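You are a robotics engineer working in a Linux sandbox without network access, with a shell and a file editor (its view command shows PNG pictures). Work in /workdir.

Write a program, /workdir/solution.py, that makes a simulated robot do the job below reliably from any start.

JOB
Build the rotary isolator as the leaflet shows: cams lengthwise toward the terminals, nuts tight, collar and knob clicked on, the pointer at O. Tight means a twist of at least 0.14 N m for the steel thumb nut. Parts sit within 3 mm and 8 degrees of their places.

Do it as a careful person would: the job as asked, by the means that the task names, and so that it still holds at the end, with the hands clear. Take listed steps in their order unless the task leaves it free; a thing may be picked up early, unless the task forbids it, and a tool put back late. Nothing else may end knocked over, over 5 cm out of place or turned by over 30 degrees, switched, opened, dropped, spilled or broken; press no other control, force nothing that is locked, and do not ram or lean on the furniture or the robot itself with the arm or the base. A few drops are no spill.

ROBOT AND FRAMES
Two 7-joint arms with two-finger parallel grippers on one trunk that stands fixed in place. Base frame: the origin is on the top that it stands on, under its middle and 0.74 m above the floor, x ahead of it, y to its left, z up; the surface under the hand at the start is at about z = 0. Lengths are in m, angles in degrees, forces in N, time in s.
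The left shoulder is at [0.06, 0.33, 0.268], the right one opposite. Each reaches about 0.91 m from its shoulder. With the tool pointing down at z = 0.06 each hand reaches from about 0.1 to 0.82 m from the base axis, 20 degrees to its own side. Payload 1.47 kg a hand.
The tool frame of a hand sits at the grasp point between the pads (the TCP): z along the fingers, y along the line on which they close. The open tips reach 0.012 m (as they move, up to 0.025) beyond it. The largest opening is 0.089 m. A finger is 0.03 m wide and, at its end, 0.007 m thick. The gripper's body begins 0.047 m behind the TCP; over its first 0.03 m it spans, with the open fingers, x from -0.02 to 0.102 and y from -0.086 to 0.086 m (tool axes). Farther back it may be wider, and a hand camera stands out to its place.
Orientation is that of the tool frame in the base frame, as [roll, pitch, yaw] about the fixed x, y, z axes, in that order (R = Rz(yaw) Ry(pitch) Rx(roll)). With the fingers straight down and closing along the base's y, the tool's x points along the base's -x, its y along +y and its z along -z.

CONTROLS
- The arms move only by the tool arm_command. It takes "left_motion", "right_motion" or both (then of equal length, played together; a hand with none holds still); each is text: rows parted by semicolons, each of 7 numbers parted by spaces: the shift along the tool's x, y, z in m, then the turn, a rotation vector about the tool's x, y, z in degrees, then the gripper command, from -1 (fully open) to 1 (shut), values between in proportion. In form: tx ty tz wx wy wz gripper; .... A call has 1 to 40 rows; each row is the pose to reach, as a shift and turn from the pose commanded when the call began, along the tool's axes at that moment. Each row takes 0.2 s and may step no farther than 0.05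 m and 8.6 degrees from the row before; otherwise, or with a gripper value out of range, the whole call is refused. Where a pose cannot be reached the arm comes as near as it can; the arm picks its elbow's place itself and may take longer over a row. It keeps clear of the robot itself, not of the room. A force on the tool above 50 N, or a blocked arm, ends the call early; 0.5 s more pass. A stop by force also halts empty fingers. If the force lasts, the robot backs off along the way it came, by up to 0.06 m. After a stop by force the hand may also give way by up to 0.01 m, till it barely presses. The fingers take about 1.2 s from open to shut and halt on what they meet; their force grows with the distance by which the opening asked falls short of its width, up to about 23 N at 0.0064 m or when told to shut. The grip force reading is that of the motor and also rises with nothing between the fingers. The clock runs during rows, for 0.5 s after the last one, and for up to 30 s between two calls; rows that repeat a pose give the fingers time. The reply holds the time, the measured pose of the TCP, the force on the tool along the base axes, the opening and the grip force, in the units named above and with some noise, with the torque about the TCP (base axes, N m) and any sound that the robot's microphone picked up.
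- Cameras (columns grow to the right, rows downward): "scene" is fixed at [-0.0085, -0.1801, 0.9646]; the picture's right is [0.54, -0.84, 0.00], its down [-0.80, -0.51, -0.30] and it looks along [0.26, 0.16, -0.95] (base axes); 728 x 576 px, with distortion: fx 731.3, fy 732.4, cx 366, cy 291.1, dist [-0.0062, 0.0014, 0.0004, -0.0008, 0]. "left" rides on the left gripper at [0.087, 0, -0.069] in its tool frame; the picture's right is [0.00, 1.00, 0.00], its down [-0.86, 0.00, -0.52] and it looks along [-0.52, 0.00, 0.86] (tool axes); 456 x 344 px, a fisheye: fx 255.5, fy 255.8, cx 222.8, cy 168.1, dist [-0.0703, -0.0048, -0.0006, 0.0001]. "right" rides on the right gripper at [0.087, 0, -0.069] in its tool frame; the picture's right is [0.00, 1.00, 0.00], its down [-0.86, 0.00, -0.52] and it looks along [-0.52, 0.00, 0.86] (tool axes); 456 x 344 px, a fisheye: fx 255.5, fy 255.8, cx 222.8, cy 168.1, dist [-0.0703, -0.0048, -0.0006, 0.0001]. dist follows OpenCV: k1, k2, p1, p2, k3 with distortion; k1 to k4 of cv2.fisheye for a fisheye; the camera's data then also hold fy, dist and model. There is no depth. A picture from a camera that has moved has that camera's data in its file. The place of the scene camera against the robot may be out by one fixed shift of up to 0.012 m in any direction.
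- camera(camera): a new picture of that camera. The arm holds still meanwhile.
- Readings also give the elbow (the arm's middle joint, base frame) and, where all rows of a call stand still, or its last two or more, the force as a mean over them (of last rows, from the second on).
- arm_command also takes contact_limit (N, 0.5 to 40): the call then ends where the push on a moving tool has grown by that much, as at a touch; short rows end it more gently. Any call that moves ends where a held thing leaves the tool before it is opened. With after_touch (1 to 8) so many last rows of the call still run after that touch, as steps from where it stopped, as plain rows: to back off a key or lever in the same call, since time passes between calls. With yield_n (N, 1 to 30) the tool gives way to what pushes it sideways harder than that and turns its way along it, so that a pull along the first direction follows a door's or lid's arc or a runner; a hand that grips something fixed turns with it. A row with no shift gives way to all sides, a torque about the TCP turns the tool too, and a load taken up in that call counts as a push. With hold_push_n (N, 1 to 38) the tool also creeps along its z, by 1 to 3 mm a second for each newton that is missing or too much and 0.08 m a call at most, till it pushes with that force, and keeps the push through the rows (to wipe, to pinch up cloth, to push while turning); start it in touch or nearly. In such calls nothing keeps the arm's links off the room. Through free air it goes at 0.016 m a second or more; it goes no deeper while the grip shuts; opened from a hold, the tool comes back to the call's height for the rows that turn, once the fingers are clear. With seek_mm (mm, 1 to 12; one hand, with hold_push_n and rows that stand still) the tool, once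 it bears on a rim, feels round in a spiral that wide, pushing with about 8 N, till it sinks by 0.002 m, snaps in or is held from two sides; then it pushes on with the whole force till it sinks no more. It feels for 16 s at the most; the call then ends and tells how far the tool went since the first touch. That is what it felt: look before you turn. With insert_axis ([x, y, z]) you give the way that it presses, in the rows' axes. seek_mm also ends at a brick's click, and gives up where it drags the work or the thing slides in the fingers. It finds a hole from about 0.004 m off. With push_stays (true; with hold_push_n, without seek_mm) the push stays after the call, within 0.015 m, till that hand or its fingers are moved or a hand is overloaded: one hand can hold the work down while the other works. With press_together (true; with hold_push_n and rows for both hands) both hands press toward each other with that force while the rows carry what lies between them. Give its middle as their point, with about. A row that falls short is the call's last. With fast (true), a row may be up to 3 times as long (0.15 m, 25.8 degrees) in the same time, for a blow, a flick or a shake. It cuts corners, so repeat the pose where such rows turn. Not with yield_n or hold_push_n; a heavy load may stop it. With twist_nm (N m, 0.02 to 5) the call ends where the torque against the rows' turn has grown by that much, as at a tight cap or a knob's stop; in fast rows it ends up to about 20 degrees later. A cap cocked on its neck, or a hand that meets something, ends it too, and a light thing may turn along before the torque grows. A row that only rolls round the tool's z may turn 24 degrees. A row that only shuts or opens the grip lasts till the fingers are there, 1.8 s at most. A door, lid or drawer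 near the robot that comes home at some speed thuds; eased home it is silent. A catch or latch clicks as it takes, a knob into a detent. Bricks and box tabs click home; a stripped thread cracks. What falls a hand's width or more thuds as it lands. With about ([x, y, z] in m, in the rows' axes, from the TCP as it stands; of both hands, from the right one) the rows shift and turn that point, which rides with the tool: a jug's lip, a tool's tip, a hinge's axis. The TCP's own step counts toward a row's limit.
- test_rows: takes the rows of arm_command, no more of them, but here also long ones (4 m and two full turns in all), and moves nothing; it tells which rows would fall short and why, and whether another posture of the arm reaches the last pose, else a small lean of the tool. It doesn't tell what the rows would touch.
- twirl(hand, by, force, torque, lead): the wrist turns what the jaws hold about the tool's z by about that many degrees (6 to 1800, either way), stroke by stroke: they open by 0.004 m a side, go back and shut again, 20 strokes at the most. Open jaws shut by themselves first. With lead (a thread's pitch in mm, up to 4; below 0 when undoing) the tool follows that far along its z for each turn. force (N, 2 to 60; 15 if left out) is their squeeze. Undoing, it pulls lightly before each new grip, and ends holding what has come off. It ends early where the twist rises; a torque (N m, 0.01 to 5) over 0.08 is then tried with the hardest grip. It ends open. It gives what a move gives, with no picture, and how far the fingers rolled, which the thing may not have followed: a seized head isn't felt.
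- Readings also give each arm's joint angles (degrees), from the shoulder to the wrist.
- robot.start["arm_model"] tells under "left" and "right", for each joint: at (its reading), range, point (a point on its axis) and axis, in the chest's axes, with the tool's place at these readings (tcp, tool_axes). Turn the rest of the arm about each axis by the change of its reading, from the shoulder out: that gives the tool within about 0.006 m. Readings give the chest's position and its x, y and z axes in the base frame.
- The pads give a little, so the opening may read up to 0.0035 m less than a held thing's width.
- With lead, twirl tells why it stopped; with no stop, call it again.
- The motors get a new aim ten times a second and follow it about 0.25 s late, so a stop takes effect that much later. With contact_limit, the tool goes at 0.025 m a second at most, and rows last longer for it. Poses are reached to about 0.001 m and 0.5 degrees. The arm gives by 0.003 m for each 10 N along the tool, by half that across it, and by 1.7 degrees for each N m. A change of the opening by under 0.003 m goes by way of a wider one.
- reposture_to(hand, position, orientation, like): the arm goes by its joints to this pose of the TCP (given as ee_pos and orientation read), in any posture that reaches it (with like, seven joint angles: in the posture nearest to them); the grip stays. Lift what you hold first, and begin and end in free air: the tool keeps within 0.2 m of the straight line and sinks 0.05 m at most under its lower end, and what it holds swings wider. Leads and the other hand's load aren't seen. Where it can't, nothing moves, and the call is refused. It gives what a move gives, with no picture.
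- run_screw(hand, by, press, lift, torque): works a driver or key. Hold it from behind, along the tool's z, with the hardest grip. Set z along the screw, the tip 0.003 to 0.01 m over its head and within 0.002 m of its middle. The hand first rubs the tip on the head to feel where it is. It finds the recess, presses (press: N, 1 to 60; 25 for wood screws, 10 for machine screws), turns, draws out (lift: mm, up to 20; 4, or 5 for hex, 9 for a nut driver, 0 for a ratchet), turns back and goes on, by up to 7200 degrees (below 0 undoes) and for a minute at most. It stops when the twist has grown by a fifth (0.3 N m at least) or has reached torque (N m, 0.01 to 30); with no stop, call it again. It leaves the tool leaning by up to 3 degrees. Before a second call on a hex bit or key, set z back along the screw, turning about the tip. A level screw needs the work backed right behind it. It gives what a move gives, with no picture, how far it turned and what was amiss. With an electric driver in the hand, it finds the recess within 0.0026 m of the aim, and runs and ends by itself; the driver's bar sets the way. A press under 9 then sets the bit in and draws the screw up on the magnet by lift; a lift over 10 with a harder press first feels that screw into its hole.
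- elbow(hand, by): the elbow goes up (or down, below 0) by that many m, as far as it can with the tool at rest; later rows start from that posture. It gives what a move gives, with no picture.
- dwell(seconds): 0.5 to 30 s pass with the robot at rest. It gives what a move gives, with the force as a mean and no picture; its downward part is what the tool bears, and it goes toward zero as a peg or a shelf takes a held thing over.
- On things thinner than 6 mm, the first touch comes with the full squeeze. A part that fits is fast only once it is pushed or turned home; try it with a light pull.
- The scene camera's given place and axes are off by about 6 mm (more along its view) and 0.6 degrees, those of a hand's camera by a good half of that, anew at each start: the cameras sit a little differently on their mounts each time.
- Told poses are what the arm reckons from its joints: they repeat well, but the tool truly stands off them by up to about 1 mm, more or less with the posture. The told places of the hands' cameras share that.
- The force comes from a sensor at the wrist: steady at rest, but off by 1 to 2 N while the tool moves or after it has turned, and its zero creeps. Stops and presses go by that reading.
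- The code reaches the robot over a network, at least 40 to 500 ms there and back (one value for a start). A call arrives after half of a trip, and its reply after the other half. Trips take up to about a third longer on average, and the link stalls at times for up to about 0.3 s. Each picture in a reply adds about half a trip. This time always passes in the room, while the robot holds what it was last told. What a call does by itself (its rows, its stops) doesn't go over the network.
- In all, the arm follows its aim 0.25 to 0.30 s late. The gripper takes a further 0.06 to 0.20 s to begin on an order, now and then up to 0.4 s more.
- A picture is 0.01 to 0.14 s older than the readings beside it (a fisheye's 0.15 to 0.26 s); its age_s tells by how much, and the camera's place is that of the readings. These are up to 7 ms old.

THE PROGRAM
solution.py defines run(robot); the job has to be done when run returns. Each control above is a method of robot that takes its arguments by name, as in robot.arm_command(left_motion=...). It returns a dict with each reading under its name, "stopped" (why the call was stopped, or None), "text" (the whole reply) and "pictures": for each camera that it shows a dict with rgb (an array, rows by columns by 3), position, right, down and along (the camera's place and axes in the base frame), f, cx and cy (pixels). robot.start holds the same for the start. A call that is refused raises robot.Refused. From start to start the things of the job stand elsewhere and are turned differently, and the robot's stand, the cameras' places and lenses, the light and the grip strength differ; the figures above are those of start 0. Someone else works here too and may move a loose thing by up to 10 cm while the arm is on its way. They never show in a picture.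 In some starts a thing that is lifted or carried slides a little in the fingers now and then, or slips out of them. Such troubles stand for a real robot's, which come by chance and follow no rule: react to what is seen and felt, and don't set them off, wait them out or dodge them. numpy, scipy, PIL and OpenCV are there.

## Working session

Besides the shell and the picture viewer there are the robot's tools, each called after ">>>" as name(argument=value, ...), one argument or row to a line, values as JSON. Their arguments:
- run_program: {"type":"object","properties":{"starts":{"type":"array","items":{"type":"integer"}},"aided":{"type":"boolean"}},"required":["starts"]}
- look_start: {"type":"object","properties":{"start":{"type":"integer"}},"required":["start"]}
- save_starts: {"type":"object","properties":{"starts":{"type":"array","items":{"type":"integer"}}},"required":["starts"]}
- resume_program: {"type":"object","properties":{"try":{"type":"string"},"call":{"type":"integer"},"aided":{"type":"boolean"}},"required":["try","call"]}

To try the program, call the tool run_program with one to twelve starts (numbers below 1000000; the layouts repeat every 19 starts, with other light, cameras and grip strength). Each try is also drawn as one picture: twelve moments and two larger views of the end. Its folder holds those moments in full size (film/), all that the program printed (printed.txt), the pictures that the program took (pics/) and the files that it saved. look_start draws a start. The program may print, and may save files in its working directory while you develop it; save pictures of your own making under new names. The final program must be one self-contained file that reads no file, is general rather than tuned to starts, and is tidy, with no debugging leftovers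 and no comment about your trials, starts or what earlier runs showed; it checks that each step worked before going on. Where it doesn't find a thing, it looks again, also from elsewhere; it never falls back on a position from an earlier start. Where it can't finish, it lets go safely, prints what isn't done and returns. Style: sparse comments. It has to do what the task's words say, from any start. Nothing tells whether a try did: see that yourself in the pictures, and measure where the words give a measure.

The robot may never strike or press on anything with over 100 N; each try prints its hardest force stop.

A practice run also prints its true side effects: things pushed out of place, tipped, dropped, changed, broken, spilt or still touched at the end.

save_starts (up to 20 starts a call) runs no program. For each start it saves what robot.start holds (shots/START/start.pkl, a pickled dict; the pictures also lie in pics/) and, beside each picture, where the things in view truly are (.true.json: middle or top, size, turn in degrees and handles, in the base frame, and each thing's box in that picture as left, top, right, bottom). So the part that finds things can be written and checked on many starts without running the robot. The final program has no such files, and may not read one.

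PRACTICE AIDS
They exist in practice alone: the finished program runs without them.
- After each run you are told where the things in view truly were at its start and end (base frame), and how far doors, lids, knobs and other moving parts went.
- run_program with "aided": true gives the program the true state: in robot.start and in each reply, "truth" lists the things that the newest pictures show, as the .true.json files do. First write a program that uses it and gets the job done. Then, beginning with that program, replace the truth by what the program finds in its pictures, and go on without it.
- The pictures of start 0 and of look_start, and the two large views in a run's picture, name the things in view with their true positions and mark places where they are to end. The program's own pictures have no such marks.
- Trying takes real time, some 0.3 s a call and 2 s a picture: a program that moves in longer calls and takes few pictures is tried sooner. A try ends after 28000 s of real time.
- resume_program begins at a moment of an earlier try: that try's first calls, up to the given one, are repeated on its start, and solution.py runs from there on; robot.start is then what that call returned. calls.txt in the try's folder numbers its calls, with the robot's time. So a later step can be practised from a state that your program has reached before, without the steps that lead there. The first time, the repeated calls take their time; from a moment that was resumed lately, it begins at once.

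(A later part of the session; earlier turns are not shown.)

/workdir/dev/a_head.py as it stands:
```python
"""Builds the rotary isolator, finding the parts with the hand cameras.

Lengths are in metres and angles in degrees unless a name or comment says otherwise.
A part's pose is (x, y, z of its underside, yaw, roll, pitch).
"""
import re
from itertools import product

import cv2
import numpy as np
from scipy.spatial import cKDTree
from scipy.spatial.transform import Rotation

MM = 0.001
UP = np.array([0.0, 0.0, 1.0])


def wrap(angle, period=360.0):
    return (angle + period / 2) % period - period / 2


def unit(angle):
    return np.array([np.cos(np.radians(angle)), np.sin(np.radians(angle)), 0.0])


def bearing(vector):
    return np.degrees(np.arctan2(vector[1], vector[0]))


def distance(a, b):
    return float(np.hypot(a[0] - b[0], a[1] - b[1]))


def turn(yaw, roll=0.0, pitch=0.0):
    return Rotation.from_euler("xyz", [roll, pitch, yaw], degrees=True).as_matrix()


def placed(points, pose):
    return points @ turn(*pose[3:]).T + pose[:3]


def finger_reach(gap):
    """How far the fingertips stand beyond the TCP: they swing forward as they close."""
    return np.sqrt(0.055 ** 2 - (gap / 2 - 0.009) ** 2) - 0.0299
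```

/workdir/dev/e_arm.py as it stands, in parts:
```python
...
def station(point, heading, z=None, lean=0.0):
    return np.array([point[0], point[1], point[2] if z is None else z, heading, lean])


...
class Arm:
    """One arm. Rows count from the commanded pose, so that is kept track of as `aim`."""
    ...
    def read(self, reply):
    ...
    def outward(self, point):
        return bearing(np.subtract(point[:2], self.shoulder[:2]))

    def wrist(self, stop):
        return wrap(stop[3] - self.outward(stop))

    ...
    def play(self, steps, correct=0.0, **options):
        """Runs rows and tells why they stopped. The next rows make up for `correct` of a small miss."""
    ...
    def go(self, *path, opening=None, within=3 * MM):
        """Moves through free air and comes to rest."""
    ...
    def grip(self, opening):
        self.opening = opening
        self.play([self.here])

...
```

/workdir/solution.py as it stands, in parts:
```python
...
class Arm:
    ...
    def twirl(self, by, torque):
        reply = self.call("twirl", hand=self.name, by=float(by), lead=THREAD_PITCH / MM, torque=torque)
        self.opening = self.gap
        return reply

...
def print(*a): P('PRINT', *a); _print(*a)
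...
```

```bash
cd /workdir/runs; for s in 019_start0 019_start5 019_start9 019_start10 019_start11 019_start13 019_start15 018_start3; do echo "=== $s"; grep -E "twirl|contact_limit': 4.0|take nut" $s/out.txt | cut -c1-200 | sed -e 's/ offset.*//' ; done
```

```text
=== 019_start0
[261 446] take nut [241.2 -86.    0. ] [0.1 0.  0. ] gap 0.022
[266 454] arm_c {'contact_limit': 4.0} at [324.7 -18.4 106.1] part z 75.9 F [-0.2, -0.1, -0.2] gap 0.0216 | stopped in row 5 (right hand): TOUCH; line | 
[267 517] twirl {'by': 1800.0, 'torque': 0.16} at [324.7 -17.8 103.1]  F [0.0, -0.5, 0.0] gap 0.0328 | - | fingers rolled: 1140.0 / strokes: 7
[268 577] twirl {'by': 1218.0, 'torque': 0.16} at [324.9 -17.8 100.5]  F [-0.1, 0.2, -0.4] gap 0.0328 | - | fingers rolled: 880.0 / strokes: 6
[269 610] twirl {'by': 338.0, 'torque': 0.16} at [325.6 -17.9  99.1]  F [-0.2, -0.2, 0.2] gap 0.0337 | TORQUE | fingers rolled: 132.0 / strokes: 4
[270 623] twirl {'by': 60.0, 'torque': 0.21} at [325.8 -18.2  98.9]  F [-0.4, 0.1, -0.2] gap 0.0328 | TORQUE | fingers rolled: 1.0 / strokes: 2
[283 639] take nut [300.8 -88.9  -0. ] [-359.9    0.     0. ] gap 0.022
[288 651] arm_c {'contact_limit': 4.0} at [324.7  57.7 106. ] part z 76.4 F [0.0, 0.4, 0.6] gap 0.0216 | stopped in row 5 (right hand): TOUCH; line | 
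[289 713] twirl {'by': 1800.0, 'torque': 0.16} at [324.7  57.4 103.7]  F [0.0, 0.2, 0.0] gap 0.0341 | - | fingers rolled: 1090.0 / strokes: 7
[290 785] twirl {'by': 1268.0, 'torque': 0.16} at [324.8  57.5 100.3]  F [0.2, 0.1, 0.3] gap 0.0801 | - | fingers rolled: 900.0 / strokes: 6
[291 810] twirl {'by': 368.0, 'torque': 0.16} at [325.1  56.7  99.5]  F [0.0, -0.3, -0.2] gap 0.0328 | TORQUE | fingers rolled: 140.0 / strokes: 3
[292 825] twirl {'by': 60.0, 'torque': 0.21} at [324.9  57.3  99.3]  F [0.2, 0.2, 0.0] gap 0.0341 | - | fingers rolled: 60.0 / strokes: 2
=== 019_start5
[320 440] take nut [ 293.6 -260.9   -0. ] [0.1 0.  0. ] gap 0.022
[327 450] arm_c {'contact_limit': 4.0} at [ 325.  -117.3  106.7] part z 76.1 F [-0.2, -0.1, -0.1] gap 0.022 | stopped in row 5 (right hand): TOUCH; line | 
[328 513] twirl {'by': 1800.0, 'torque': 0.16} at [ 324.1 -118.   104.3]  F [-0.5, -0.2, 0.3] gap 0.0328 | - | fingers rolled: 1150.0 / strokes: 7
[329 572] twirl {'by': 1208.0, 'torque': 0.16} at [ 324.9 -117.6  102.6]  F [-0.3, 0.1, 0.1] gap 0.0328 | - | fingers rolled: 900.0 / strokes: 6
[330 618] twirl {'by': 308.0, 'torque': 0.16} at [ 325.  -118.3  101.2]  F [-0.5, 0.1, 0.1] gap 0.0328 | TORQUE | fingers rolled: 243.0 / strokes: 6
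[331 632] twirl {'by': 60.0, 'torque': 0.21} at [ 324.7 -117.9  100.8]  F [-0.6, 0.2, -0.1] gap 0.0328 | TORQUE | fingers rolled: 43.0 / strokes: 2
[344 644] take nut [ 362.5 -268.8    0. ] [0.1 0.  0. ] gap 0.022
[349 651] arm_c {'contact_limit': 4.0} at [325.  -41.6 108. ] part z 77.9 F [0.0, 0.0, 0.3] gap 0.022 | stopped in row 4 (right hand): TOUCH; line | 
[352 654] arm_c {'contact_limit': 4.0} at [325.  -41.8 108.2] part z 78.1 F [-0.2, -0.4, 0.3] gap 0.022 | stopped in row 5 (right hand): TOUCH; line | 
[354 656] arm_c {'contact_limit': 4.0} at [324.8 -40.2 109.5] part z 79.4 F [0.0, 0.2, 0.6] gap 0.022 | stopped in row 4 (right hand): TOUCH; line | 
[356 659] arm_c {'contact_limit': 4.0} at [324.8 -42.9 106.2] part z 76.1 F [-0.2, 0.4, 0.3] gap 0.022 | stopped in row 7 (right hand): TOUCH; line | 
[357 721] twirl {'by': 1800.0, 'torque': 0.16} at [325.  -41.7 102.4]  F [0.0, 0.0, 0.3] gap 0.0328 | - | fingers rolled: 1100.0 / strokes: 7
[358 780] twirl {'by': 1258.0, 'torque': 0.16} at [324.6 -42.4 100.2]  F [-0.3, 0.1, 0.1] gap 0.0335 | - | fingers rolled: 900.0 / strokes: 6
[359 805] twirl {'by': 358.0, 'torque': 0.16} at [325.6 -42.7  99.2]  F [-0.2, 0.0, 0.2] gap 0.0328 | TORQUE | fingers rolled: 135.0 / strokes: 3
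[360 821] twirl {'by': 60.0, 'torque': 0.21} at [324.6 -41.8  98.6]  F [-0.1, -0.1, -0.2] gap 0.0324 | TORQUE | fingers rolled: 47.0 / strokes: 2
=== 019_start9
[314 543] take nut [ 228.1 -227.7    0. ] [-0.2  0.   0. ] gap 0.0221
[319 552] arm_c {'contact_limit': 4.0} at [274.9  32.3 105.9] part z 75.9 F [0.0, 0.7, 0.1] gap 0.0216 | stopped in row 5 (right hand): TOUCH; line | 
[320 615] twirl {'by': 1800.0, 'torque': 0.16} at [274.7  32.3 103.3]  F [-0.1, -0.1, 0.1] gap 0.0323 | - | fingers rolled: 1080.0 / strokes: 7
[321 676] twirl {'by': 1278.0, 'torque': 0.16} at [274.7  31.7 101.7]  F [0.0, -0.3, 0.0] gap 0.0323 | - | fingers rolled: 900.0 / strokes: 6
[322 710] twirl {'by': 378.0, 'torque': 0.16} at [274.7  31.4 100.6]  F [0.2, 0.1, -0.3] gap 0.0323 | TORQUE | fingers rolled: 182.0 / strokes: 4
[323 725] twirl {'by': 60.0, 'torque': 0.21} at [274.7  31.4 100.9]  F [-0.3, 0.1, -0.5] gap 0.0328 | TORQUE | fingers rolled: 46.0 / strokes: 2
[336 739] take nut [280.2 -66.2  -0. ] [0.3 0.  0. ] gap 0.0221
[341 747] arm_c {'contact_limit': 4.0} at [274.8 108.2 105.2] part z 76.1 F [0.3, -0.4, 0.5] gap 0.0221 | stopped in row 5 (right hand): TOUCH; line | 
[342 812] twirl {'by': 1800.0, 'torque': 0.16} at [275.1 106.1 107. ]  F [-0.1, -0.1, 0.1] gap 0.0328 | - | fingers rolled: 362.0 / strokes: 10
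[343 877] twirl {'by': 1800.0, 'torque': 0.16} at [274.7 108.2 108.5]  F [-0.3, 0.4, 0.2] gap 0.0328 | - | fingers rolled: 377.0 / strokes: 9
[344 940] twirl {'by': 1619.0, 'torque': 0.16} at [275.2 107.3 106.3]  F [0.0, -0.1, 0.1] gap 0.0336 | - | fingers rolled: 480.0 / strokes: 8
[345 1004] twirl {'by': 1139.0, 'torque': 0.16} at [275.1 107.3 105.9]  F [-0.1, 0.3, 0.3] gap 0.0323 | - | fingers rolled: 378.0 / strokes: 9
[346 1067] twirl {'by': 761.0, 'torque': 0.16} at [274.2 106.9 105.4]  F [-0.1, 0.4, 0.3] gap 0.0328 | - | fingers rolled: 379.0 / strokes: 9
[347 1133] twirl {'by': 382.0, 'torque': 0.145} at [275.3 107.3 103.9]  F [-0.1, 0.6, -0.4] gap 0.0328 | TORQUE | fingers rolled: 184.0 / strokes: 8
[348 1146] twirl {'by': 60.0, 'torque': 0.21} at [275.8 107.4 103.7]  F [0.1, 0.6, 0.0] gap 0.0328 | TORQUE | fingers rolled: 17.0 / strokes: 2
=== 019_start10
[262 433] take nut [ 225.5 -356.3    0. ] [0.2 0.  0. ] gap 0.022
[278 453] take nut [ 304.6 -355.1   -0. ] [-6.  0.  0.] gap 0.022
[283 463] arm_c {'contact_limit': 4.0} at [325.  -68.  106.5] part z 76.4 F [-0.2, -0.4, 0.4] gap 0.022 | stopped in row 5 (right hand): TOUCH; line | 
[284 526] twirl {'by': 1800.0, 'torque': 0.16} at [324.5 -67.8 104.4]  F [-0.1, -0.9, 0.1] gap 0.0328 | - | fingers rolled: 1090.0 / strokes: 7
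[285 587] twirl {'by': 1268.0, 'torque': 0.16} at [325.  -68.1 102. ]  F [0.0, -0.6, 0.0] gap 0.0328 | - | fingers rolled: 910.0 / strokes: 6
[286 612] twirl {'by': 358.0, 'torque': 0.16} at [325.  -68.1 101.3]  F [-0.1, -0.3, -0.3] gap 0.0328 | TORQUE | fingers rolled: 132.0 / strokes: 3
[287 626] twirl {'by': 60.0, 'torque': 0.21} at [325.  -68.5 101. ]  F [0.2, -0.4, -0.5] gap 0.0328 | TORQUE | fingers rolled: 20.0 / strokes: 2
[300 641] take nut [ 348.  -172.2   -0. ] [0.3 0.  0. ] gap 0.0216
[307 652] arm_c {'contact_limit': 4.0} at [325.    8.  105.7] part z 75.9 F [0.0, -0.1, 0.5] gap 0.0216 | stopped in row 5 (right hand): TOUCH; line | 
[308 716] twirl {'by': 1800.0, 'torque': 0.16} at [324.8   8.2 103.3]  F [0.0, -0.1, 0.3] gap 0.0328 | - | fingers rolled: 1090.0 / strokes: 7
[309 776] twirl {'by': 1268.0, 'torque': 0.16} at [324.5   7.4 100.4]  F [0.1, 0.0, 0.0] gap 0.0328 | - | fingers rolled: 900.0 / strokes: 6
[310 801] twirl {'by': 368.0, 'torque': 0.16} at [324.6   7.9  99.5]  F [0.0, 0.5, 0.2] gap 0.0328 | TORQUE | fingers rolled: 131.0 / strokes: 3
[311 814] twirl {'by': 60.0, 'torque': 0.21} at [324.6   8.   99.3]  F [0.1, 0.6, -0.1] gap 0.0328 | TORQUE | fingers rolled: 1.0 / strokes: 2
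=== 019_start11
[267 451] take nut [ 311.7 -198.    -0. ] [-0.2  0.   0. ] gap 0.022
[274 463] arm_c {'contact_limit': 4.0} at [325.4  81.3 106.4] part z 76.0 F [0.4, 0.3, 0.6] gap 0.022 | stopped in row 5 (right hand): TOUCH; line | 
[275 526] twirl {'by': 1800.0, 'torque': 0.16} at [325.1  81.2 102.8]  F [-0.1, 0.0, -0.6] gap 0.0328 | - | fingers rolled: 1080.0 / strokes: 7
[276 586] twirl {'by': 1278.0, 'torque': 0.16} at [325.1  82.2 101.6]  F [0.1, 0.6, -0.3] gap 0.0328 | - | fingers rolled: 910.0 / strokes: 6
[277 619] twirl {'by': 368.0, 'torque': 0.16} at [325.   81.8 100.9]  F [-0.4, 0.9, -0.7] gap 0.0328 | TORQUE | fingers rolled: 183.0 / strokes: 4
[278 633] twirl {'by': 60.0, 'torque': 0.21} at [325.2  82.  101. ]  F [-0.5, 0.9, 0.6] gap 0.0336 | TORQUE | fingers rolled: 21.0 / strokes: 2
[291 647] take nut [423.1 -98.1  -0. ] [0.2 0.  0. ] gap 0.022
[296 656] arm_c {'contact_limit': 4.0} at [325.4 157.9 105.4] part z 75.8 F [0.5, 0.1, 1.1] gap 0.022 | stopped in row 5 (right hand): TOUCH; line | 
[297 719] twirl {'by': 1800.0, 'torque': 0.16} at [324.9 157.7 103.4]  F [0.6, -0.2, 0.5] gap 0.0328 | - | fingers rolled: 1090.0 / strokes: 7
[298 780] twirl {'by': 1268.0, 'torque': 0.16} at [325.1 157.4 100.9]  F [0.3, -0.6, 0.1] gap 0.0324 | - | fingers rolled: 900.0 / strokes: 6
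[299 804] twirl {'by': 368.0, 'torque': 0.16} at [325.1 157.8 100.5]  F [0.0, 0.8, -0.2] gap 0.0324 | TORQUE | fingers rolled: 133.0 / strokes: 3
[300 818] twirl {'by': 60.0, 'torque': 0.21} at [325.  158.  100.3]  F [0.1, 0.4, -0.4] gap 0.0328 | TORQUE | fingers rolled: 20.0 / strokes: 2
=== 019_start13
[282 447] take nut [ 270.1 -162.    -0. ] [0.2 0.  0. ] gap 0.0217
[287 455] arm_c {'contact_limit': 4.0} at [274.6  31.8 106.3] part z 76.1 F [-0.2, 0.1, 0.2] gap 0.0217 | stopped in row 5 (right hand): TOUCH; line | 
[288 517] twirl {'by': 1800.0, 'torque': 0.16} at [274.9  32.3 102.7]  F [-0.2, 0.4, 0.0] gap 0.0327 | - | fingers rolled: 1080.0 / strokes: 7
[289 577] twirl {'by': 1278.0, 'torque': 0.16} at [274.7  32.3  99.4]  F [-0.6, 0.3, -0.1] gap 0.0327 | - | fingers rolled: 900.0 / strokes: 6
[290 610] twirl {'by': 378.0, 'torque': 0.16} at [274.9  32.   98.5]  F [-0.3, 0.1, -0.2] gap 0.0327 | TORQUE | fingers rolled: 182.0 / strokes: 4
[291 626] twirl {'by': 60.0, 'torque': 0.21} at [274.7  31.7  98. ]  F [-0.4, 0.0, -0.4] gap 0.0327 | - | fingers rolled: 60.0 / strokes: 2
[304 638] take nut [250.2 -75.2  -0. ] [-0.1  0.   0. ] gap 0.022
[309 647] arm_c {'contact_limit': 4.0} at [274.8 108.9 106. ] part z 76.1 F [0.3, 0.5, 0.3] gap 0.022 | stopped in row 5 (right hand): TOUCH; line | 
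[310 709] twirl {'by': 1800.0, 'torque': 0.16} at [274.8 108.5 103.8]  F [0.1, -0.1, 0.6] gap 0.0327 | - | fingers rolled: 1080.0 / strokes: 7
[311 769] twirl {'by': 1278.0, 'torque': 0.16} at [274.8 107.5 100.6]  F [0.1, -0.5, 0.1] gap 0.0327 | - | fingers rolled: 900.0 / strokes: 6
[312 796] twirl {'by': 378.0, 'torque': 0.16} at [274.6 107.8 100.2]  F [0.0, -0.3, 0.1] gap 0.0327 | TORQUE | fingers rolled: 156.0 / strokes: 3
[313 820] twirl {'by': 60.0, 'torque': 0.21} at [274.6 108.3 100. ]  F [0.1, -0.6, 0.5] gap 0.0334 | - | fingers rolled: 60.0 / strokes: 3
=== 019_start15
[339 576] take nut [ 200.2 -120.4   -0. ] [-359.7    0.     0. ] gap 0.0221
[344 587] arm_c {'contact_limit': 4.0} at [225.1 -67.8 108.3] part z 77.5 F [0.0, -1.5, -0.3] gap 0.0221 | stopped in row 5 (right hand): TOUCH; line | 
[347 591] arm_c {'contact_limit': 4.0} at [225.4 -67.8 107.2] part z 76.4 F [0.2, -0.2, 0.3] gap 0.0221 | stopped in row 6 (right hand): TOUCH; line | 
[348 654] twirl {'by': 1800.0, 'torque': 0.16} at [225.  -67.5 104.3]  F [0.0, 0.2, 0.2] gap 0.0326 | - | fingers rolled: 1130.0 / strokes: 7
[349 714] twirl {'by': 1228.0, 'torque': 0.16} at [225.4 -67.3 101.6]  F [-0.1, 0.7, 0.1] gap 0.0326 | - | fingers rolled: 900.0 / strokes: 6
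[350 748] twirl {'by': 328.0, 'torque': 0.16} at [224.8 -67.6 102.9]  F [0.4, 0.1, -0.1] gap 0.0323 | TORQUE | fingers rolled: 183.0 / strokes: 4
[351 760] twirl {'by': 60.0, 'torque': 0.21} at [225.1 -67.6 102.7]  F [0.7, 0.2, 0.0] gap 0.0326 | TORQUE | fingers rolled: 1.0 / strokes: 2
[364 774] take nut [ 179.5 -225.4   -0. ] [0.1 0.  0. ] gap 0.0221
[380 798] take nut [ 334.3 -294.4    0. ] [-82.6   0.    0. ] gap 0.0221
[385 807] arm_c {'contact_limit': 4.0} at [225.6   9.5 108. ] part z 78.3 F [-0.7, -0.2, 0.0] gap 0.0218 | stopped in row 5 (right hand): TOUCH; line | 
[388 811] arm_c {'contact_limit': 4.0} at [225.2   8.8 105.9] part z 76.2 F [0.0, -0.3, 0.1] gap 0.0218 | stopped in row 7 (right hand): TOUCH; line | 
[389 874] twirl {'by': 1800.0, 'torque': 0.16} at [224.8   8.  102.7]  F [0.1, 0.3, 0.4] gap 0.0326 | - | fingers rolled: 1120.0 / strokes: 7
[390 934] twirl {'by': 1238.0, 'torque': 0.16} at [225.5   8.1 100.8]  F [-0.1, 0.1, 0.3] gap 0.0326 | - | fingers rolled: 900.0 / strokes: 6
[391 958] twirl {'by': 338.0, 'torque': 0.16} at [225.7   8.  100.8]  F [0.5, 0.0, -0.1] gap 0.0337 | TORQUE | fingers rolled: 133.0 / strokes: 3
[392 972] twirl {'by': 60.0, 'torque': 0.21} at [225.5   7.9 100.5]  F [0.3, 0.0, 0.2] gap 0.0326 | TORQUE | fingers rolled: 17.0 / strokes: 2
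=== 018_start3
[400 592] take nut [395.9  51.4  -0. ] [-360.    0.    0.] gap 0.0216
[418 616] take nut [320.8  -4.8  -0. ] [-367.    0.    0.] gap 0.0216
[428 689] twirl {'by': 1800.0, 'torque': 0.16} at [325.4  82.7 105.3]  F [0.4, -0.2, 0.1] gap 0.0328 | - | fingers rolled: 1010.0 / strokes: 7
[429 750] twirl {'by': 1800.0, 'torque': 0.16} at [324.8  82.8 101.8]  F [0.1, -1.4, 0.0] gap 0.0328 | - | fingers rolled: 900.0 / strokes: 6
[430 785] twirl {'by': 1008.0, 'torque': 0.16} at [325.3  83.  100.9]  F [0.0, 0.1, 0.1] gap 0.0335 | TORQUE | fingers rolled: 309.0 / strokes: 4
[431 797] twirl {'by': 60.0, 'torque': 0.21} at [324.8  82.2 100.8]  F [0.1, 0.0, 0.4] gap 0.0328 | TORQUE | fingers rolled: 1.0 / strokes: 2
[445 814] take nut [ 273.7 -195.4    0. ] [0.1 0.  0. ] gap 0.0216
[451 884] twirl {'by': 1800.0, 'torque': 0.16} at [324.2 158.6 101.8]  F [-0.1, 0.4, 0.1] gap 0.0324 | - | fingers rolled: 1080.0 / strokes: 7
[452 944] twirl {'by': 1008.031, 'torque': 0.16} at [325.3 159.1  99.2]  F [0.0, -0.1, 0.1] gap 0.0324 | - | fingers rolled: 910.0 / strokes: 6
[453 969] twirl {'by': 180.0, 'torque': 0.16} at [324.9 158.2  98.8]  F [0.2, 0.1, 0.0] gap 0.0328 | TORQUE | fingers rolled: 146.0 / strokes: 3
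[454 981] twirl {'by': 60.0, 'torque': 0.21} at [324.9 158.   98.5]  F [0.1, 0.2, 0.1] gap 0.0328 | TORQUE | fingers rolled: 1.0 / strokes: 2
```

```bash
cd /workdir/runs; sed -n '/step 12/,$p' 019_start11/out.txt | cut -c1-300; echo; sed -n '/step 11/,$p' 019_start9/out.txt | cut -c1-300; ls 019_start12; grep -n "twirl" 019_start12/calls.txt | head
```

```text
[322 847] ======== step 12 knob
[323 847] plan knob right (0, -2, 90, 13) lean 0 [ 517.6 -164.2   40. ] [236.1   0. ] room 44 
[332 859] fit memorise d [ 0.1  0.4 -0.1] [-0.  -0.6  0.4] score 0.67 expected [ 516.7 -165.4    0. ] [146.3   0.    0. ]truth [ 516. -166.] z[0.0, 0.031] yaw 146.0 tilt 0
[332 859] take knob [ 516.7 -165.4    0. ] [-213.7    0.     0. ] gap 0.0128 offset [ 2.6 -0.1 40.1] truth [ 516. -166.] z[0.0, 0.031] yaw 146.0 tilt 0
[335 866] fit watch d [ 0.  -0.1 -0.1] [ 0.8  0.2 -0.5] score 0.48 expected [324.9 120.3 100.1] [-90.1  -0.7   0.6]truth [326. 121.] z[0.112, 0.143] yaw -90.0 tilt 0
[335 866] watch True slide 11.1 z 100.2 truth [326. 121.] z[0.112, 0.143] yaw -90.0 tilt 0
[341 879] arm_c {'contact_limit': 14.0} at [322.8 120.6 121.3] part z 70.1 F [-0.2, -0.3, 1.0] gap 0.0128 | stopped in row 10 (right hand): TOUCH; line | heard: snap
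[341 879] release knob [325.1 120.7  70.1] [-90.2  -0.3   0.1] F [-0.2 -0.3  1. ]
[344 882] fit is_seated d [ 1.3 -0.2  1.6] [-1.1  0.   0. ] score 0.61 expected [325.3 119.7  81.3] [269.9   0.    0. ]truth [325. 120.] z[0.081, 0.113] yaw -90.0 tilt 0
[344 882] PRINT The isolator is built.
[346 889] end; real 1377 s, 88 pictures

[351 1149] ======== step 11 collar
[352 1149] plan collar right (0, 0, 0, 56) lean 0 [ 363.8 -156.9   24.7] [428.2   0. ] room 21 
[361 1162] fit memorise d [ 0.3 -0.4  0.5] [-0.2 -0.1  0.3] score 0.78 expected [ 363.4 -158.2   -0. ] [-111.6    0.     0. ]truth [ 364. -158.] z[0.0, 0.021] yaw -112.0 tilt 0
[361 1162] take collar [ 363.4 -158.2   -0. ] [-111.6    0.     0. ] gap 0.056 offset [-0.   0.1 24.7] truth [ 364. -158.] z[0.0, 0.021] yaw -112.0 tilt 0
[362 1164] arm_c {} at [ 363.3 -158.   144.8] part z 120.1 F [-0.1, -0.2, 0.0] gap 0.0 | stopped in row 5 (right hand): the held thing left the tool; the commanded pose is now the measured one | 
[362 1164] HALTED ('the right hand was stopped on its way',)
[365 1167] AFTER DROP truth [ 364. -162.] z[0.0, 0.021] yaw -163.0 tilt 0
[365 1167] PRINT Trying again: the collar slipped out of the fingers.
[366 1167] plan collar right (0, 0, 90, 52) lean 0 [ 363.6 -161.    25.4] [468.   0.] room 22 FETCH
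[368 1171] AFTER DROP truth [ 364. -162.] z[0.0, 0.021] yaw -163.0 tilt 0
[375 1180] fit memorise d [ 0.6 -0.5  0.3] [-0.3 -0.  -0.1] score 0.75 expected [ 363.8 -161.4   -0. ] [-162.1    0.     0. ]truth [ 364. -162.] z[0.0, 0.021] yaw -162.0 tilt 0
[375 1180] take collar [ 363.8 -161.4   -0. ] [-162.1    0.     0. ] gap 0.052 offset [ 0.2  0.  25.6] truth [ 364. -162.] z[0.0, 0.021] yaw -162.0 tilt 0
[379 1190] arm_c {'contact_limit': 3.0} at [ 259.8 -114.8   25.7] part z 0.1 F [0.0, 0.0, 0.5] gap 0.052 | stopped in row 14 (right hand): TOUCH; line | 
[379 1190] release collar [ 260.1 -114.6    0.1] [137.   -0.1   0.2] F [0.  0.  0.5]
[382 1193] plan collar right (0, 0, 0, 56) lean 0 [ 260.1 -114.6   24.7] [137.   0.] room 36 
[391 1206] fit memorise d [0.1 0.6 0.5] [ 0.1  0.2 -0. ] score 0.69 expected [ 260.3 -114.5    0. ] [137.3   0.    0. ]truth [ 260. -114.] z[0.0, 0.021] yaw 137.0 tilt 0
[391 1206] take collar [ 260.3 -114.5    0. ] [137.3   0.    0. ] gap 0.056 offset [ 0.3 -0.  24.6] truth [ 260. -114.] z[0.0, 0.021] yaw 137.0 tilt 0
[394 1215] fit watch d [ 0.   0.4 -0.3] [-0.1  0.1 -0.4] score 0.52 expected [274.9  69.9 120.8] [-89.4   0.4   0.1]truth [275.  70.] z[0.12, 0.142] yaw -89.0 tilt 0
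[394 1215] watch True slide 0.0 z 120.1 truth [275.  70.] z[0.12, 0.142] yaw -89.0 tilt 0
[397 1222] arm_c {'contact_limit': 6.0} at [274.5  70.8  94.6] part z 70.0 F [0.0, 0.0, 1.0] gap 0.056 | stopped in row 5 (right hand): TOUCH; line | heard: snap
[397 1222] release collar [274.5  70.6  70. ] [-89.4   0.   -0.1] F [0. 0. 1.]
[400 1226] fit is_seated d [-0.6  0.6  0.2] [0.5 0.  0. ] score 0.66 expected [274.9  69.9  70. ] [270.4   0.    0. ]truth [275.  70.] z[0.07, 0.091] yaw -89.0 tilt 0
[400 1226] ======== step 12 knob
[401 1226] plan knob right (0, -2, 90, 13) lean 0 [ 374.5 -264.8   40. ] [86.2  0. ] room 25 
[410 1240] fit memorise d [ 0.6 -0.5 -0.1] [-0.6 -0.7 -1.2] score 0.73 expected [ 374.7 -263.6   -0. ] [-2.1  0.   0. ]truth [ 375. -263.] z[0.0, 0.031] yaw -2.0 tilt 0
[410 1240] take knob [ 374.7 -263.6   -0. ] [-2.1  0.   0. ] gap 0.0131 offset [ 2.8 -0.1 39.8] truth [ 375. -263.] z[0.0, 0.031] yaw -2.0 tilt 0
[413 1245] fit watch d [-0.1 -0.1 -0.1] [ 0.6  0.4 -0.7] score 0.65 expected [274.5  69.8 110.1] [-90.2  -0.5  -0.9]truth [275.  70.] z[0.11, 0.141] yaw -89.0 tilt 0
[413 1245] watch True slide 1.3 z 110.2 truth [275.  70.] z[0.11, 0.141] yaw -89.0 tilt 0
[416 1251] arm_c {'contact_limit': 6.0} at [272.2  70.  122.5] part z 81.4 F [0.1, -0.3, 0.2] gap 0.0128 | stopped in row 4 (right hand): TOUCH; line | heard: snap
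[416 1251] release knob [275.   70.2  81.4] [-89.6   0.2   0.2] F [ 0.1 -0.3  0.2]
[419 1254] fit is_seated d [ 1.3 -0.   1.5] [0.3 0.  0. ] score 0.63 expected [274.9  69.9  81.3] [270.4   0.    0. ]truth [275.  70.] z[0.081, 0.112] yaw -90.0 tilt 0
[419 1254] PRINT The isolator is built.
[421 1262] end; real 1881 s, 105 pictures
calls.txt
film
film.png
log.pkl
out.txt
pics
printed.txt
snaps.pkl
solution.py
271:271 458.6 s twirl
272:272 518.5 s twirl
273:273 555.9 s twirl
274:274 574.8 s twirl
275:275 592.9 s twirl
276:276 595.3 s twirl
```

```bash
cd /workdir; cat > dev/n1.py <<'EOF'
import numpy as np
from scipy.spatial.transform import Rotation
def run(robot):
    r = robot.start
    def show(tag, r):
        print(tag, 't %.0f' % r['time_s'], np.round(np.array(r['right_ee_pos'])*1000,1), r['right_orientation'], 'F', r['right_ft_force'], 'T', r['right_torque'], 'gap', r['right_finger_gap'], 'ff', r['right_finger_force'], 'J', r['right_joint angles'], r.get('stopped'))
    def rows(*rs, **k):
        return robot.arm_command(right_motion=';'.join(' '.join('%.5f' % v for v in x) for x in rs), **k)
    g = lambda w: 1 - 2 * w / 0.0889
    show('start', r)
    if r['right_ee_pos'][0] > 0.3:
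        robot.camera(camera='right')
        for z in (0.102, 0.099):
            dz = r['right_ee_pos'][2] - z
            r = rows((0,0,dz,0,0,0,g(.033)), (0,0,dz,0,0,0,g(.033))); show('down', r)
            r = rows((0,0,0,0,0,0,1)); show('shut', r)
            for i in range(8):
                r = rows((0,0,0,0,0,1.5 if i < 4 else 5,1)); print('  ', r['right_orientation'][2], r['right_torque'], r['right_ft_force'], r['right_ee_pos'][2], r['right_finger_gap'])
            r = rows((0,0,0,0,0,0,g(.033))); show('open', r)
            r = rows((0,0,0,0,0,-13,g(.033)), (0,0,0,0,0,-26,g(.033))); show('back', r)
        for tq in (0.16, 0.2):
            r = robot.twirl(hand='right', by=60, torque=tq, force=60, lead=1); show('twirl', r); print(r['text'][-200:])
    else:
        r = robot.twirl(hand='right', by=200, torque=0.16, lead=1); show('twirl', r); print(r['text'])
        robot.camera(camera='right'); robot.camera(camera='scene')
        r = rows((0,0,0,0,0,0,1)); show('shut', r)
        for i in range(6):
            r = rows((0,0,0,0,0,24,1), twist_nm=0.1); show('roll', r)
EOF
cp dev/n1.py solution.py
```

```text
(no output)
```

>>> resume_program(
  try="019_start12",
  call=273,
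  aided=true,
)

```text
start 12: the program ran to its end; ended at 604 s after 27 calls; force stops 0; side effects: switch bush is still touched; picture: runs/020_start12/film.png
truly, at the start (base frame, m): square spindle middle [0.415, -0.095, 0.046], turned -90.0 degrees; brown contact wafer middle [0.197, 0.057, 0.007], turned 153.0 degrees; white cam middle [0.132, -0.041, 0.007], turned -128.0 degrees; black contact wafer middle [0.172, 0.237, 0.007], turned -71.0 degrees; white cam middle [0.217, -0.129, 0.007], turned 18.0 degrees; grey contact wafer middle [0.426, 0.247, 0.007], turned 86.0 degrees; white cam middle [0.249, -0.267, 0.007], turned 40.0 degrees; top plate middle [0.447, 0.031, 0.004], turned -64.0 degrees; brass bush middle [0.48, -0.274, 0.008], turned -176.0 degrees; steel thumb nut middle [0.294, -0.21, 0.007], turned -5.0 degrees; steel thumb nut middle [0.323, -0.307, 0.007], turned 143.0 degrees; orange collar middle [0.425, -0.179, 0.011], turned -61.0 degrees; red pointer knob middle [0.417, -0.295, 0.016], turned 102.0 degrees; detent hub middle [0.325, 0.02, 0.012], turned to 0.0 degrees (shut 0.0, open 90.0); leaflet middle [0.615, -0.007, 0.133], turned -89.0 degrees; red lead middle [0.342, -0.38, 0.003]
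truly, at the end (base frame, m): square spindle middle [0.325, 0.02, 0.05], turned -90.0 degrees; brown contact wafer middle [0.325, 0.02, 0.027], turned 90.0 degrees; white cam middle [0.325, 0.02, 0.027], turned -90.0 degrees; black contact wafer middle [0.325, 0.02, 0.041], turned -90.0 degrees; white cam middle [0.325, 0.02, 0.055], turned -90.0 degrees; grey contact wafer middle [0.325, 0.02, 0.055], turned 90.0 degrees; white cam middle [0.325, 0.02, 0.041], turned 90.0 degrees; top plate middle [0.325, 0.02, 0.066], turned -90.0 degrees; brass bush middle [0.325, 0.02, 0.071], turned -99.0 degrees; steel thumb nut middle [0.294, -0.21, 0.007], turned -5.0 degrees; steel thumb nut middle [0.325, -0.018, 0.077], turned -21.0 degrees; orange collar middle [0.425, -0.179, 0.011], turned -61.0 degrees; red pointer knob middle [0.417, -0.295, 0.016], turned 102.0 degrees; detent hub middle [0.325, 0.02, 0.012], turned to 0.0 degrees (shut 0.0, open 90.0); leaflet middle [0.615, -0.007, 0.133], turned -89.0 degrees; red plug middle [0.223, -0.356, 0.006], turned -90.0 degrees
truly, parts that move: detent hub turns from 0 (shut) to 90 (open) degrees: 0 at the start, 0 to 0 on the way, 0 at the end
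02 0.0216
   66.1 [-0.07, 0.01, 0.02] [0.0, 0.5, -0.1] 0.102 0.0216
   61.1 [-0.07, 0.01, 0.02] [-0.1, 0.5, 0.1] 0.102 0.0216
   56.1 [-0.1, 0.0, 0.04] [-0.2, 0.9, 0.0] 0.102 0.0216
   51.2 [-0.12, 0.0, 0.03] [-0.1, 0.8, -0.2] 0.102 0.0216
   46.2 [-0.16, -0.08, 0.02] [0.1, 0.7, -0.1] 0.102 0.0216
open t 566 [324.7 -18.6 101.9] [-179.7, -1.3, 46.2] F [0.2, 0.4, -0.1] T [-0.06, 0.04, 0.01] gap 0.0328 ff 0.1 J [24.3, -0.7, 25.3, 141.1, 0.8, 38.3, 2.8] None
back t 567 [324.5 -18.5 101.8] [179.8, -1.3, 72.2] F [0.0, 0.3, -0.3] T [-0.05, 0.0, 0.01] gap 0.0328 ff 0.0 J [24.5, -0.7, 25.1, 141.1, 1.0, 38.2, -23.4] None
down t 568 [324.8 -18.2  99.4] [179.8, -1.3, 72.0] F [-0.1, 0.5, -0.3] T [-0.07, 0.0, 0.0] gap 0.0328 ff 0.0 J [24.5, -0.3, 25.1, 141.1, 0.7, 37.8, -23.0] None
shut t 570 [324.9 -18.2  99.5] [179.8, -1.3, 72.0] F [0.0, 0.4, 0.0] T [-0.06, -0.04, 0.02] gap 0.0216 ff 23.5 J [24.5, -0.3, 25.1, 141.1, 0.7, 37.8, -23.0] None
   70.9 [-0.05, 0.0, 0.03] [0.0, 0.4, 0.1] 0.0995 0.0216
   69.2 [-0.05, 0.0, 0.03] [0.1, 0.2, -0.1] 0.0995 0.0216
   67.8 [-0.03, 0.02, 0.03] [0.1, 0.1, 0.2] 0.0995 0.0216
   66.3 [-0.06, -0.04, 0.03] [-0.3, 0.3, -0.2] 0.0994 0.0216
   61.2 [-0.04, -0.01, 0.04] [0.0, 0.2, 0.1] 0.0994 0.0216
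   56.4 [-0.1, -0.06, 0.04] [-0.4, 0.7, 0.1] 0.0994 0.0216
   51.3 [-0.18, -0.06, 0.05] [0.2, 0.8, 0.2] 0.0994 0.0216
   46.1 [-0.11, -0.02, 0.07] [0.0, 0.7, 0.1] 0.0994 0.0216
open t 578 [324.9 -18.2  99.4] [-179.9, -1.3, 46.0] F [0.1, 0.5, 0.3] T [-0.09, 0.02, 0.0] gap 0.0328 ff 0.1 J [24.4, -0.3, 25.2, 141.1, 0.2, 37.9, 3.5] None
back t 579 [325.1 -18.1  99.3] [179.7, -1.3, 72.1] F [0.0, 0.4, -0.1] T [-0.07, -0.02, 0.0] gap 0.0328 ff 0.1 J [24.5, -0.2, 25.1, 141.1, 0.6, 37.8, -23.0] None
twirl t 595 [325.  -18.1  98.9] [-179.6, -0.9, 20.8] F [0.0, 0.7, 0.2] T [-0.12, 0.0, 0.0] gap 0.0332 ff 0.1 J [24.5, 0.1, 25.2, 140.8, -0.2, 38.1, 29.0] the twist at the wrist rose to the torque asked for
561]
chest position: [0.0002, -0.0, 0.2681]
chest axes: [[1.0, 0.0, 0.0], [0.0, 1.0, 0.0], [0.0, 0.0, 1.0]]
fingers rolled: 38.0
strokes: 2
stopped: the twist at the wrist rose to the torque asked for
twirl t 604 [324.8 -18.2  98.6] [-179.1, -0.3, -39.2] F [0.4, -0.3, 0.2] T [-0.08, 0.04, 0.0] gap 0.0335 ff 0.0 J [24.6, 0.1, 25.2, 140.8, -0.5, 38.3, 89.3] None
2, 140.8, -0.5, 38.3, 89.3]
right_elbow: [0.0941, -0.2901, 0.561]
chest position: [0.0002, -0.0, 0.2681]
chest axes: [[1.0, 0.0, 0.0], [0.0, 1.0, 0.0], [0.0, 0.0, 1.0]]
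fingers rolled: 60.0
strokes: 1
```

>>> resume_program(
  try="019_start9",
  call=341,
  aided=true,
)

```text
start 9: the program ran to its end; ended at 791 s after 10 calls; force stops 0; side effects: switch nut0 is still touched; picture: runs/021_start9/film.png
truly, at the start (base frame, m): square spindle middle [0.365, -0.045, 0.046], turned -90.0 degrees; brown contact wafer middle [0.418, 0.265, 0.007], turned -35.0 degrees; white cam middle [0.193, -0.05, 0.007], turned 65.0 degrees; black contact wafer middle [0.073, 0.199, 0.007], turned -58.0 degrees; white cam middle [0.102, -0.041, 0.007], turned 34.0 degrees; grey contact wafer middle [0.255, 0.263, 0.007], turned -55.0 degrees; white cam middle [0.102, -0.171, 0.007], turned 132.0 degrees; top plate middle [0.136, 0.065, 0.004], turned 86.0 degrees; brass bush middle [0.35, 0.059, 0.008], turned 167.0 degrees; steel thumb nut middle [0.281, -0.066, 0.007], turned -56.0 degrees; steel thumb nut middle [0.228, -0.227, 0.007], turned -49.0 degrees; orange collar middle [0.363, -0.158, 0.011], turned -112.0 degrees; red pointer knob middle [0.375, -0.263, 0.016], turned -3.0 degrees; leaflet middle [0.536, -0.014, 0.133], turned -88.0 degrees; detent hub middle [0.275, 0.07, 0.012], turned to 0.0 degrees (shut 0.0, open 90.0); red lead middle [0.292, -0.33, 0.003]
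truly, at the end (base frame, m): square spindle middle [0.275, 0.07, 0.05], turned -90.0 degrees; brown contact wafer middle [0.275, 0.07, 0.027], turned 90.0 degrees; white cam middle [0.275, 0.07, 0.041], turned 90.0 degrees; black contact wafer middle [0.275, 0.07, 0.041], turned -90.0 degrees; white cam middle [0.275, 0.07, 0.055], turned -90.0 degrees; grey contact wafer middle [0.275, 0.07, 0.055], turned -90.0 degrees; white cam middle [0.275, 0.07, 0.027], turned 90.0 degrees; top plate middle [0.275, 0.07, 0.066], turned 90.0 degrees; brass bush middle [0.274, 0.07, 0.07], turned 70.0 degrees; steel thumb nut middle [0.275, 0.108, 0.082], turned 140.0 degrees; steel thumb nut middle [0.275, 0.032, 0.077], turned -19.0 degrees; orange collar middle [0.363, -0.158, 0.011], turned -112.0 degrees; red pointer knob middle [0.375, -0.263, 0.016], turned -3.0 degrees; detent hub middle [0.275, 0.07, 0.012], turned to 0.0 degrees (shut 0.0, open 90.0); leaflet middle [0.536, -0.014, 0.133], turned -88.0 degrees; red plug middle [0.173, -0.306, 0.006], turned -90.0 degrees
truly, parts that move: detent hub turns from 0 (shut) to 90 (open) degrees: 0 at the start, 0 to 0 on the way, 0 at the end
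747 [275.  108.  105.4] [-179.9, 0.0, 90.4] F [0.3, -0.4, 0.5] T [-0.03, 0.06, -0.03] gap 0.0221 ff 28.3 J [175.2, -43.4, -102.4, 119.0, -49.8, 61.2, 7.7] stopped in row 5 (right hand): the force on the tool changed by as much as was asked; the commanded pose now lies on the row's line, as far along as the tool got
twirl t 782 [274.7 108.1 104.1] [-179.8, 0.9, -68.7] F [-0.2, -0.3, -0.1] T [0.04, -0.04, -0.02] gap 0.0328 ff 0.1 J [175.2, -40.6, -104.0, 120.2, -47.5, 57.9, 165.2] None
time_s: 782.4
left_ee_pos: [0.2794, 0.4201, 0.2801]
left_orientation: [-179.9, -0.1, -70.0]
left_ft_force: [0.0, -0.2, -0.4]
left_mean force: [0.02, -0.22, -0.48]
left_torque: [0.03, -0.01, 0.01]
left_finger_gap: 0.0275
left_finger_force: 0.2
left_joint angles: [-21.1, -49.7, -0.9, 147.7, -0.6, 81.9, -91.6]
left_elbow: [-0.1171, 0.263, 0.4981]
right_ee_pos: [0.2747, 0.1081, 0.1041]
right_orientation: [-179.8, 0.9, -68.7]
right_ft_force: [-0.2, -0.3, -0.1]
right_mean force: [-0.08, -0.24, -0.02]
right_torque: [0.04, -0.04, -0.02]
right_finger_gap: 0.0328
right_finger_force: 0.1
right_joint angles: [175.2, -40.6, -104.0, 120.2, -47.5, 57.9, 165.2]
right_elbow: [0.264, -0.296, 0.482]
chest position: [-0.0002, 0.0001, 0.2681]
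chest axes: [[1.0, 0.0, 0.0], [0.0, 1.0, 0.0], [0.0, 0.0, 1.0]]
fingers rolled: 200.0
strokes: 7
shut t 785 [274.7 108.  104.1] [-179.8, 0.9, -68.7] F [-0.1, -0.3, -0.2] T [0.05, -0.04, -0.01] gap 0.0221 ff 28.1 J [175.2, -40.6, -104.0, 120.2, -47.5, 57.9, 165.2] None
roll t 786 [274.8 107.9 104.1] [-179.9, 1.3, -80.3] F [0.2, 4.9, 0.0] T [0.03, 0.1, 0.02] gap 0.0221 ff 27.7 J [175.6, -38.3, -105.3, 120.9, -45.4, 55.8, 175.4] None
roll t 787 [274.9 107.8 104.2] [179.8, 1.5, -81.3] F [0.2, 9.0, -4.1] T [0.26, -0.09, 0.02] gap 0.0221 ff 28.3 J [175.7, -37.4, -105.9, 121.1, -44.2, 54.9, 175.6] None
roll t 788 [275.  107.6 104.2] [179.6, 1.8, -82.3] F [1.0, 9.5, -4.2] T [0.18, -0.01, 0.01] gap 0.0221 ff 27.6 J [175.9, -36.3, -106.7, 121.4, -42.7, 53.8, 175.6] None
roll t 789 [275.2 106.5 104.9] [179.5, 2.0, -83.3] F [0.2, 9.8, -4.6] T [0.26, -0.07, 0.0] gap 0.0221 ff 28.0 J [175.4, -36.0, -106.4, 121.7, -42.4, 53.5, 176.2] None
roll t 790 [275.1 105.5 105.2] [179.7, 2.0, -84.0] F [0.1, 10.8, -4.0] T [0.17, -0.12, -0.03] gap 0.0216 ff 27.7 J [175.7, -34.5, -107.1, 122.1, -41.1, 52.6, 176.2] None
roll t 791 [275.4 104.5 105.8] [179.5, 2.2, -85.0] F [-0.6, 10.2, -5.1] T [0.23, -0.08, -0.03] gap 0.0216 ff 27.3 J [176.0, -33.0, -108.0, 122.5, -39.2, 51.4, 175.7] None
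```

```bash
cd /workdir; cat > dev/n2.py <<'EOF'
np.set_printoptions(suppress=True, precision=2, linewidth=200)
def run(robot):
    r = robot.start
    arm = Arm.__new__(Arm); arm.robot = robot; arm.name = 'right'; arm.side = -1; arm.shoulder = np.array([.06, -.33, .268]); arm.read(r); arm.opening = 0
    def show(tag):
        r = arm.reply
        print(tag, 't%.0f' % r['time_s'], arm.at * 1000, r['right_orientation'], 'F', r['right_ft_force'], 'T', r['right_torque'], 'gap', r['right_finger_gap'], r['right_finger_force'], 'J7', r['right_joint angles'][6], (r.get('stopped') or '')[:60])
    def roll(c, h0, h1, z0, z1, step=22, **k):
        n = int(abs(h1 - h0) / step) + 1
        st = [station(c, h, z) for h, z in zip(np.linspace(h0, h1, n + 1)[1:], np.linspace(z0, z1, n + 1)[1:])]
        return arm.play(st + st[-1:] * 2, **k)
    show('start')
    if arm.at[0] > 0.3:
        c = np.array([.325, -.0183, 0]); out = arm.outward(c)
        arm.opening = 0.029
        for z in (0.099, 0.099, 0.103, 0.105):
            arm.go(station(c, 90, z)); arm.grip(0); show('shut')
            for i in range(4):
                roll(c, 90 - 30 * i, 60 - 30 * i, z, z, 4); show('  roll')
            arm.grip(0.029); show('open')
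    else:
        c = arm.at.copy(); out = arm.outward(c); z = c[2]
        h = arm.heading
        for i in range(12):
            h1 = out - 130
            dz = (h - h1) / 360e3
            st = roll(c, h, h1, z, z - dz, twist_nm=0.1); show('stroke')
            z -= dz
            arm.grip(0.029)
            if st: break
            h = out + 130
            roll(c, h1, h, z, z - 0.001 * (i < 2)); z -= 0.001 * (i < 2); arm.grip(0); show('   shut')
        show('open')
        h = out + arm.wrist(arm.here)
        roll(c, h, 100, z, z); arm.grip(0); show('shut')
        for i in range(5):
            roll(c, 100 - 20 * i, 80 - 20 * i, z, z, 3); show('  roll')
        arm.grip(0.029); show('open')
EOF
cat dev/a_head.py dev/b_shapes.py dev/c_view.py dev/e_arm.py dev/n2.py > solution.py
```

```text
(no output)
```

>>> resume_program(
  try="019_start12",
  call=273,
)

```text
start 12: the program ran to its end; ended at 623 s after 28 calls; force stops 0; side effects: none; picture: runs/022_start12/film.png
truly, at the start (base frame, m): square spindle middle [0.415, -0.095, 0.046], turned -90.0 degrees; brown contact wafer middle [0.197, 0.057, 0.007], turned 153.0 degrees; white cam middle [0.132, -0.041, 0.007], turned -128.0 degrees; black contact wafer middle [0.172, 0.237, 0.007], turned -71.0 degrees; white cam middle [0.217, -0.129, 0.007], turned 18.0 degrees; grey contact wafer middle [0.426, 0.247, 0.007], turned 86.0 degrees; white cam middle [0.249, -0.267, 0.007], turned 40.0 degrees; top plate middle [0.447, 0.031, 0.004], turned -64.0 degrees; brass bush middle [0.48, -0.274, 0.008], turned -176.0 degrees; steel thumb nut middle [0.294, -0.21, 0.007], turned -5.0 degrees; steel thumb nut middle [0.323, -0.307, 0.007], turned 143.0 degrees; orange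 collar middle [0.425, -0.179, 0.011], turned -61.0 degrees; red pointer knob middle [0.417, -0.295, 0.016], turned 102.0 degrees; detent hub middle [0.325, 0.02, 0.012], turned to 0.0 degrees (shut 0.0, open 90.0); leaflet middle [0.615, -0.007, 0.133], turned -89.0 degrees; red lead middle [0.342, -0.38, 0.003]
truly, at the end (base frame, m): brown contact wafer middle [0.325, 0.02, 0.027], turned 90.0 degrees; black contact wafer middle [0.325, 0.02, 0.041], turned -90.0 degrees; grey contact wafer middle [0.325, 0.02, 0.055], turned 90.0 degrees; top plate middle [0.325, 0.02, 0.066], turned -90.0 degrees; brass bush middle [0.325, 0.02, 0.07], turned -101.0 degrees; steel thumb nut middle [0.294, -0.21, 0.007], turned -5.0 degrees; steel thumb nut middle [0.325, -0.018, 0.077], turned -25.0 degrees; orange collar middle [0.425, -0.179, 0.011], turned -61.0 degrees; red pointer knob middle [0.417, -0.295, 0.016], turned 102.0 degrees; leaflet middle [0.615, -0.007, 0.133], turned -89.0 degrees; red plug middle [0.223, -0.356, 0.006], turned -90.0 degrees; red lead middle [0.342, -0.38, 0.003]; red scrap tray middle [0.14, 0.68, 0.015], turned -90.0 degrees; red plug middle [0.223, -0.404, 0.006], turned -90.0 degrees
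truly, parts that move: detent hub turns from 0 (shut) to 90 (open) degrees: 0 at the start, 0 to 0 on the way, 0 at the end
 30.2] F [-0.2, 0.6, 0.2] T [-0.12, -0.02, 0.06] gap 0.022 23.8 J7 19.9 
  roll t567 [324.8 -18.1  99. ] [180.0, -0.1, 0.2] F [-0.2, 0.3, 0.3] T [-0.12, -0.01, 0.1] gap 0.022 24.1 J7 50.0 
  roll t570 [324.7 -17.9  98.9] [-180.0, -0.1, -30.0] F [-0.1, 0.5, 0.6] T [-0.11, 0.01, 0.06] gap 0.022 23.8 J7 80.2 
open t571 [324.7 -18.   98.8] [-180.0, -0.1, -30.0] F [0.0, 0.7, 0.1] T [-0.11, 0.01, 0.0] gap 0.0288 0.0 J7 80.2 
shut t576 [325.  -17.8  99.5] [179.9, -0.2, 90.0] F [0.3, 0.4, -0.3] T [-0.08, -0.03, 0.0] gap 0.0216 24.1 J7 -40.1 
  roll t579 [324.8 -18.3  99.4] [179.9, 0.2, 60.2] F [0.5, 0.4, 0.1] T [-0.11, 0.05, 0.08] gap 0.022 23.7 J7 -10.1 
  roll t582 [324.7 -18.2  99.3] [180.0, 0.2, 30.1] F [0.2, 0.4, 0.0] T [-0.08, 0.02, 0.05] gap 0.022 23.9 J7 19.8 
  roll t584 [324.5 -18.   99.1] [179.8, 0.0, 0.1] F [0.5, 0.9, 0.4] T [-0.08, 0.05, 0.1] gap 0.0216 24.0 J7 50.1 
  roll t587 [325.1 -18.   99. ] [179.9, 0.0, -29.8] F [-0.4, 0.2, 0.8] T [-0.11, -0.03, 0.05] gap 0.022 24.2 J7 79.7 
open t589 [325.1 -18.   99. ] [180.0, 0.0, -29.8] F [0.2, 0.5, -0.1] T [-0.07, 0.02, -0.01] gap 0.0288 0.0 J7 79.7 
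shut t594 [325.  -18.2 103.6] [179.8, 0.1, 90.0] F [2.1, 0.1, -0.4] T [-0.05, 0.02, -0.01] gap 0.0216 23.5 J7 -40.1 
  roll t597 [325.1 -17.9 103.5] [179.7, 0.1, 60.1] F [0.6, 0.6, 0.2] T [-0.07, 0.0, 0.09] gap 0.022 24.3 J7 -10.0 
  roll t600 [325.2 -17.9 103.5] [179.7, 0.1, 30.2] F [0.2, 0.5, 0.3] T [-0.15, -0.02, 0.03] gap 0.022 23.6 J7 19.8 
  roll t602 [325.2 -17.9 103.4] [179.7, 0.1, 0.1] F [0.6, 0.9, 0.4] T [-0.13, 0.05, 0.06] gap 0.0216 23.6 J7 49.9 
  roll t605 [325.  -17.9 103.3] [179.8, 0.0, -30.0] F [0.3, 1.2, 0.2] T [-0.12, 0.04, 0.08] gap 0.022 23.5 J7 79.8 
open t606 [325.  -17.9 103.3] [179.8, 0.1, -30.0] F [0.0, 0.7, 0.1] T [-0.12, 0.0, 0.0] gap 0.0288 0.0 J7 79.8 
shut t612 [324.9 -18.3 105.2] [-180.0, 0.0, 89.8] F [1.2, 0.0, -0.2] T [-0.01, -0.05, 0.01] gap 0.0216 24.4 J7 -40.3 
  roll t614 [325.  -18.  105.1] [180.0, 0.0, 60.3] F [0.3, 0.3, 0.3] T [-0.05, 0.04, 0.07] gap 0.022 23.5 J7 -10.6 
  roll t617 [325. -18. 105.] [179.9, 0.0, 30.2] F [0.2, 0.5, 0.6] T [-0.08, 0.05, 0.06] gap 0.022 24.0 J7 19.4 
  roll t620 [325.  -18.1 104.9] [179.9, 0.0, 0.2] F [0.2, 0.8, 0.2] T [-0.12, 0.03, 0.07] gap 0.0216 23.9 J7 49.4 
  roll t622 [324.8 -18.  104.9] [179.9, 0.0, -29.8] F [-0.3, 0.4, 0.8] T [-0.1, -0.02, 0.1] gap 0.022 24.2 J7 79.4 
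open t623 [324.8 -18.1 104.8] [179.9, 0.0, -29.8] F [0.1, 0.8, 0.0] T [-0.13, 0.01, 0.0] gap 0.0288 0.1 J7 79.4
```

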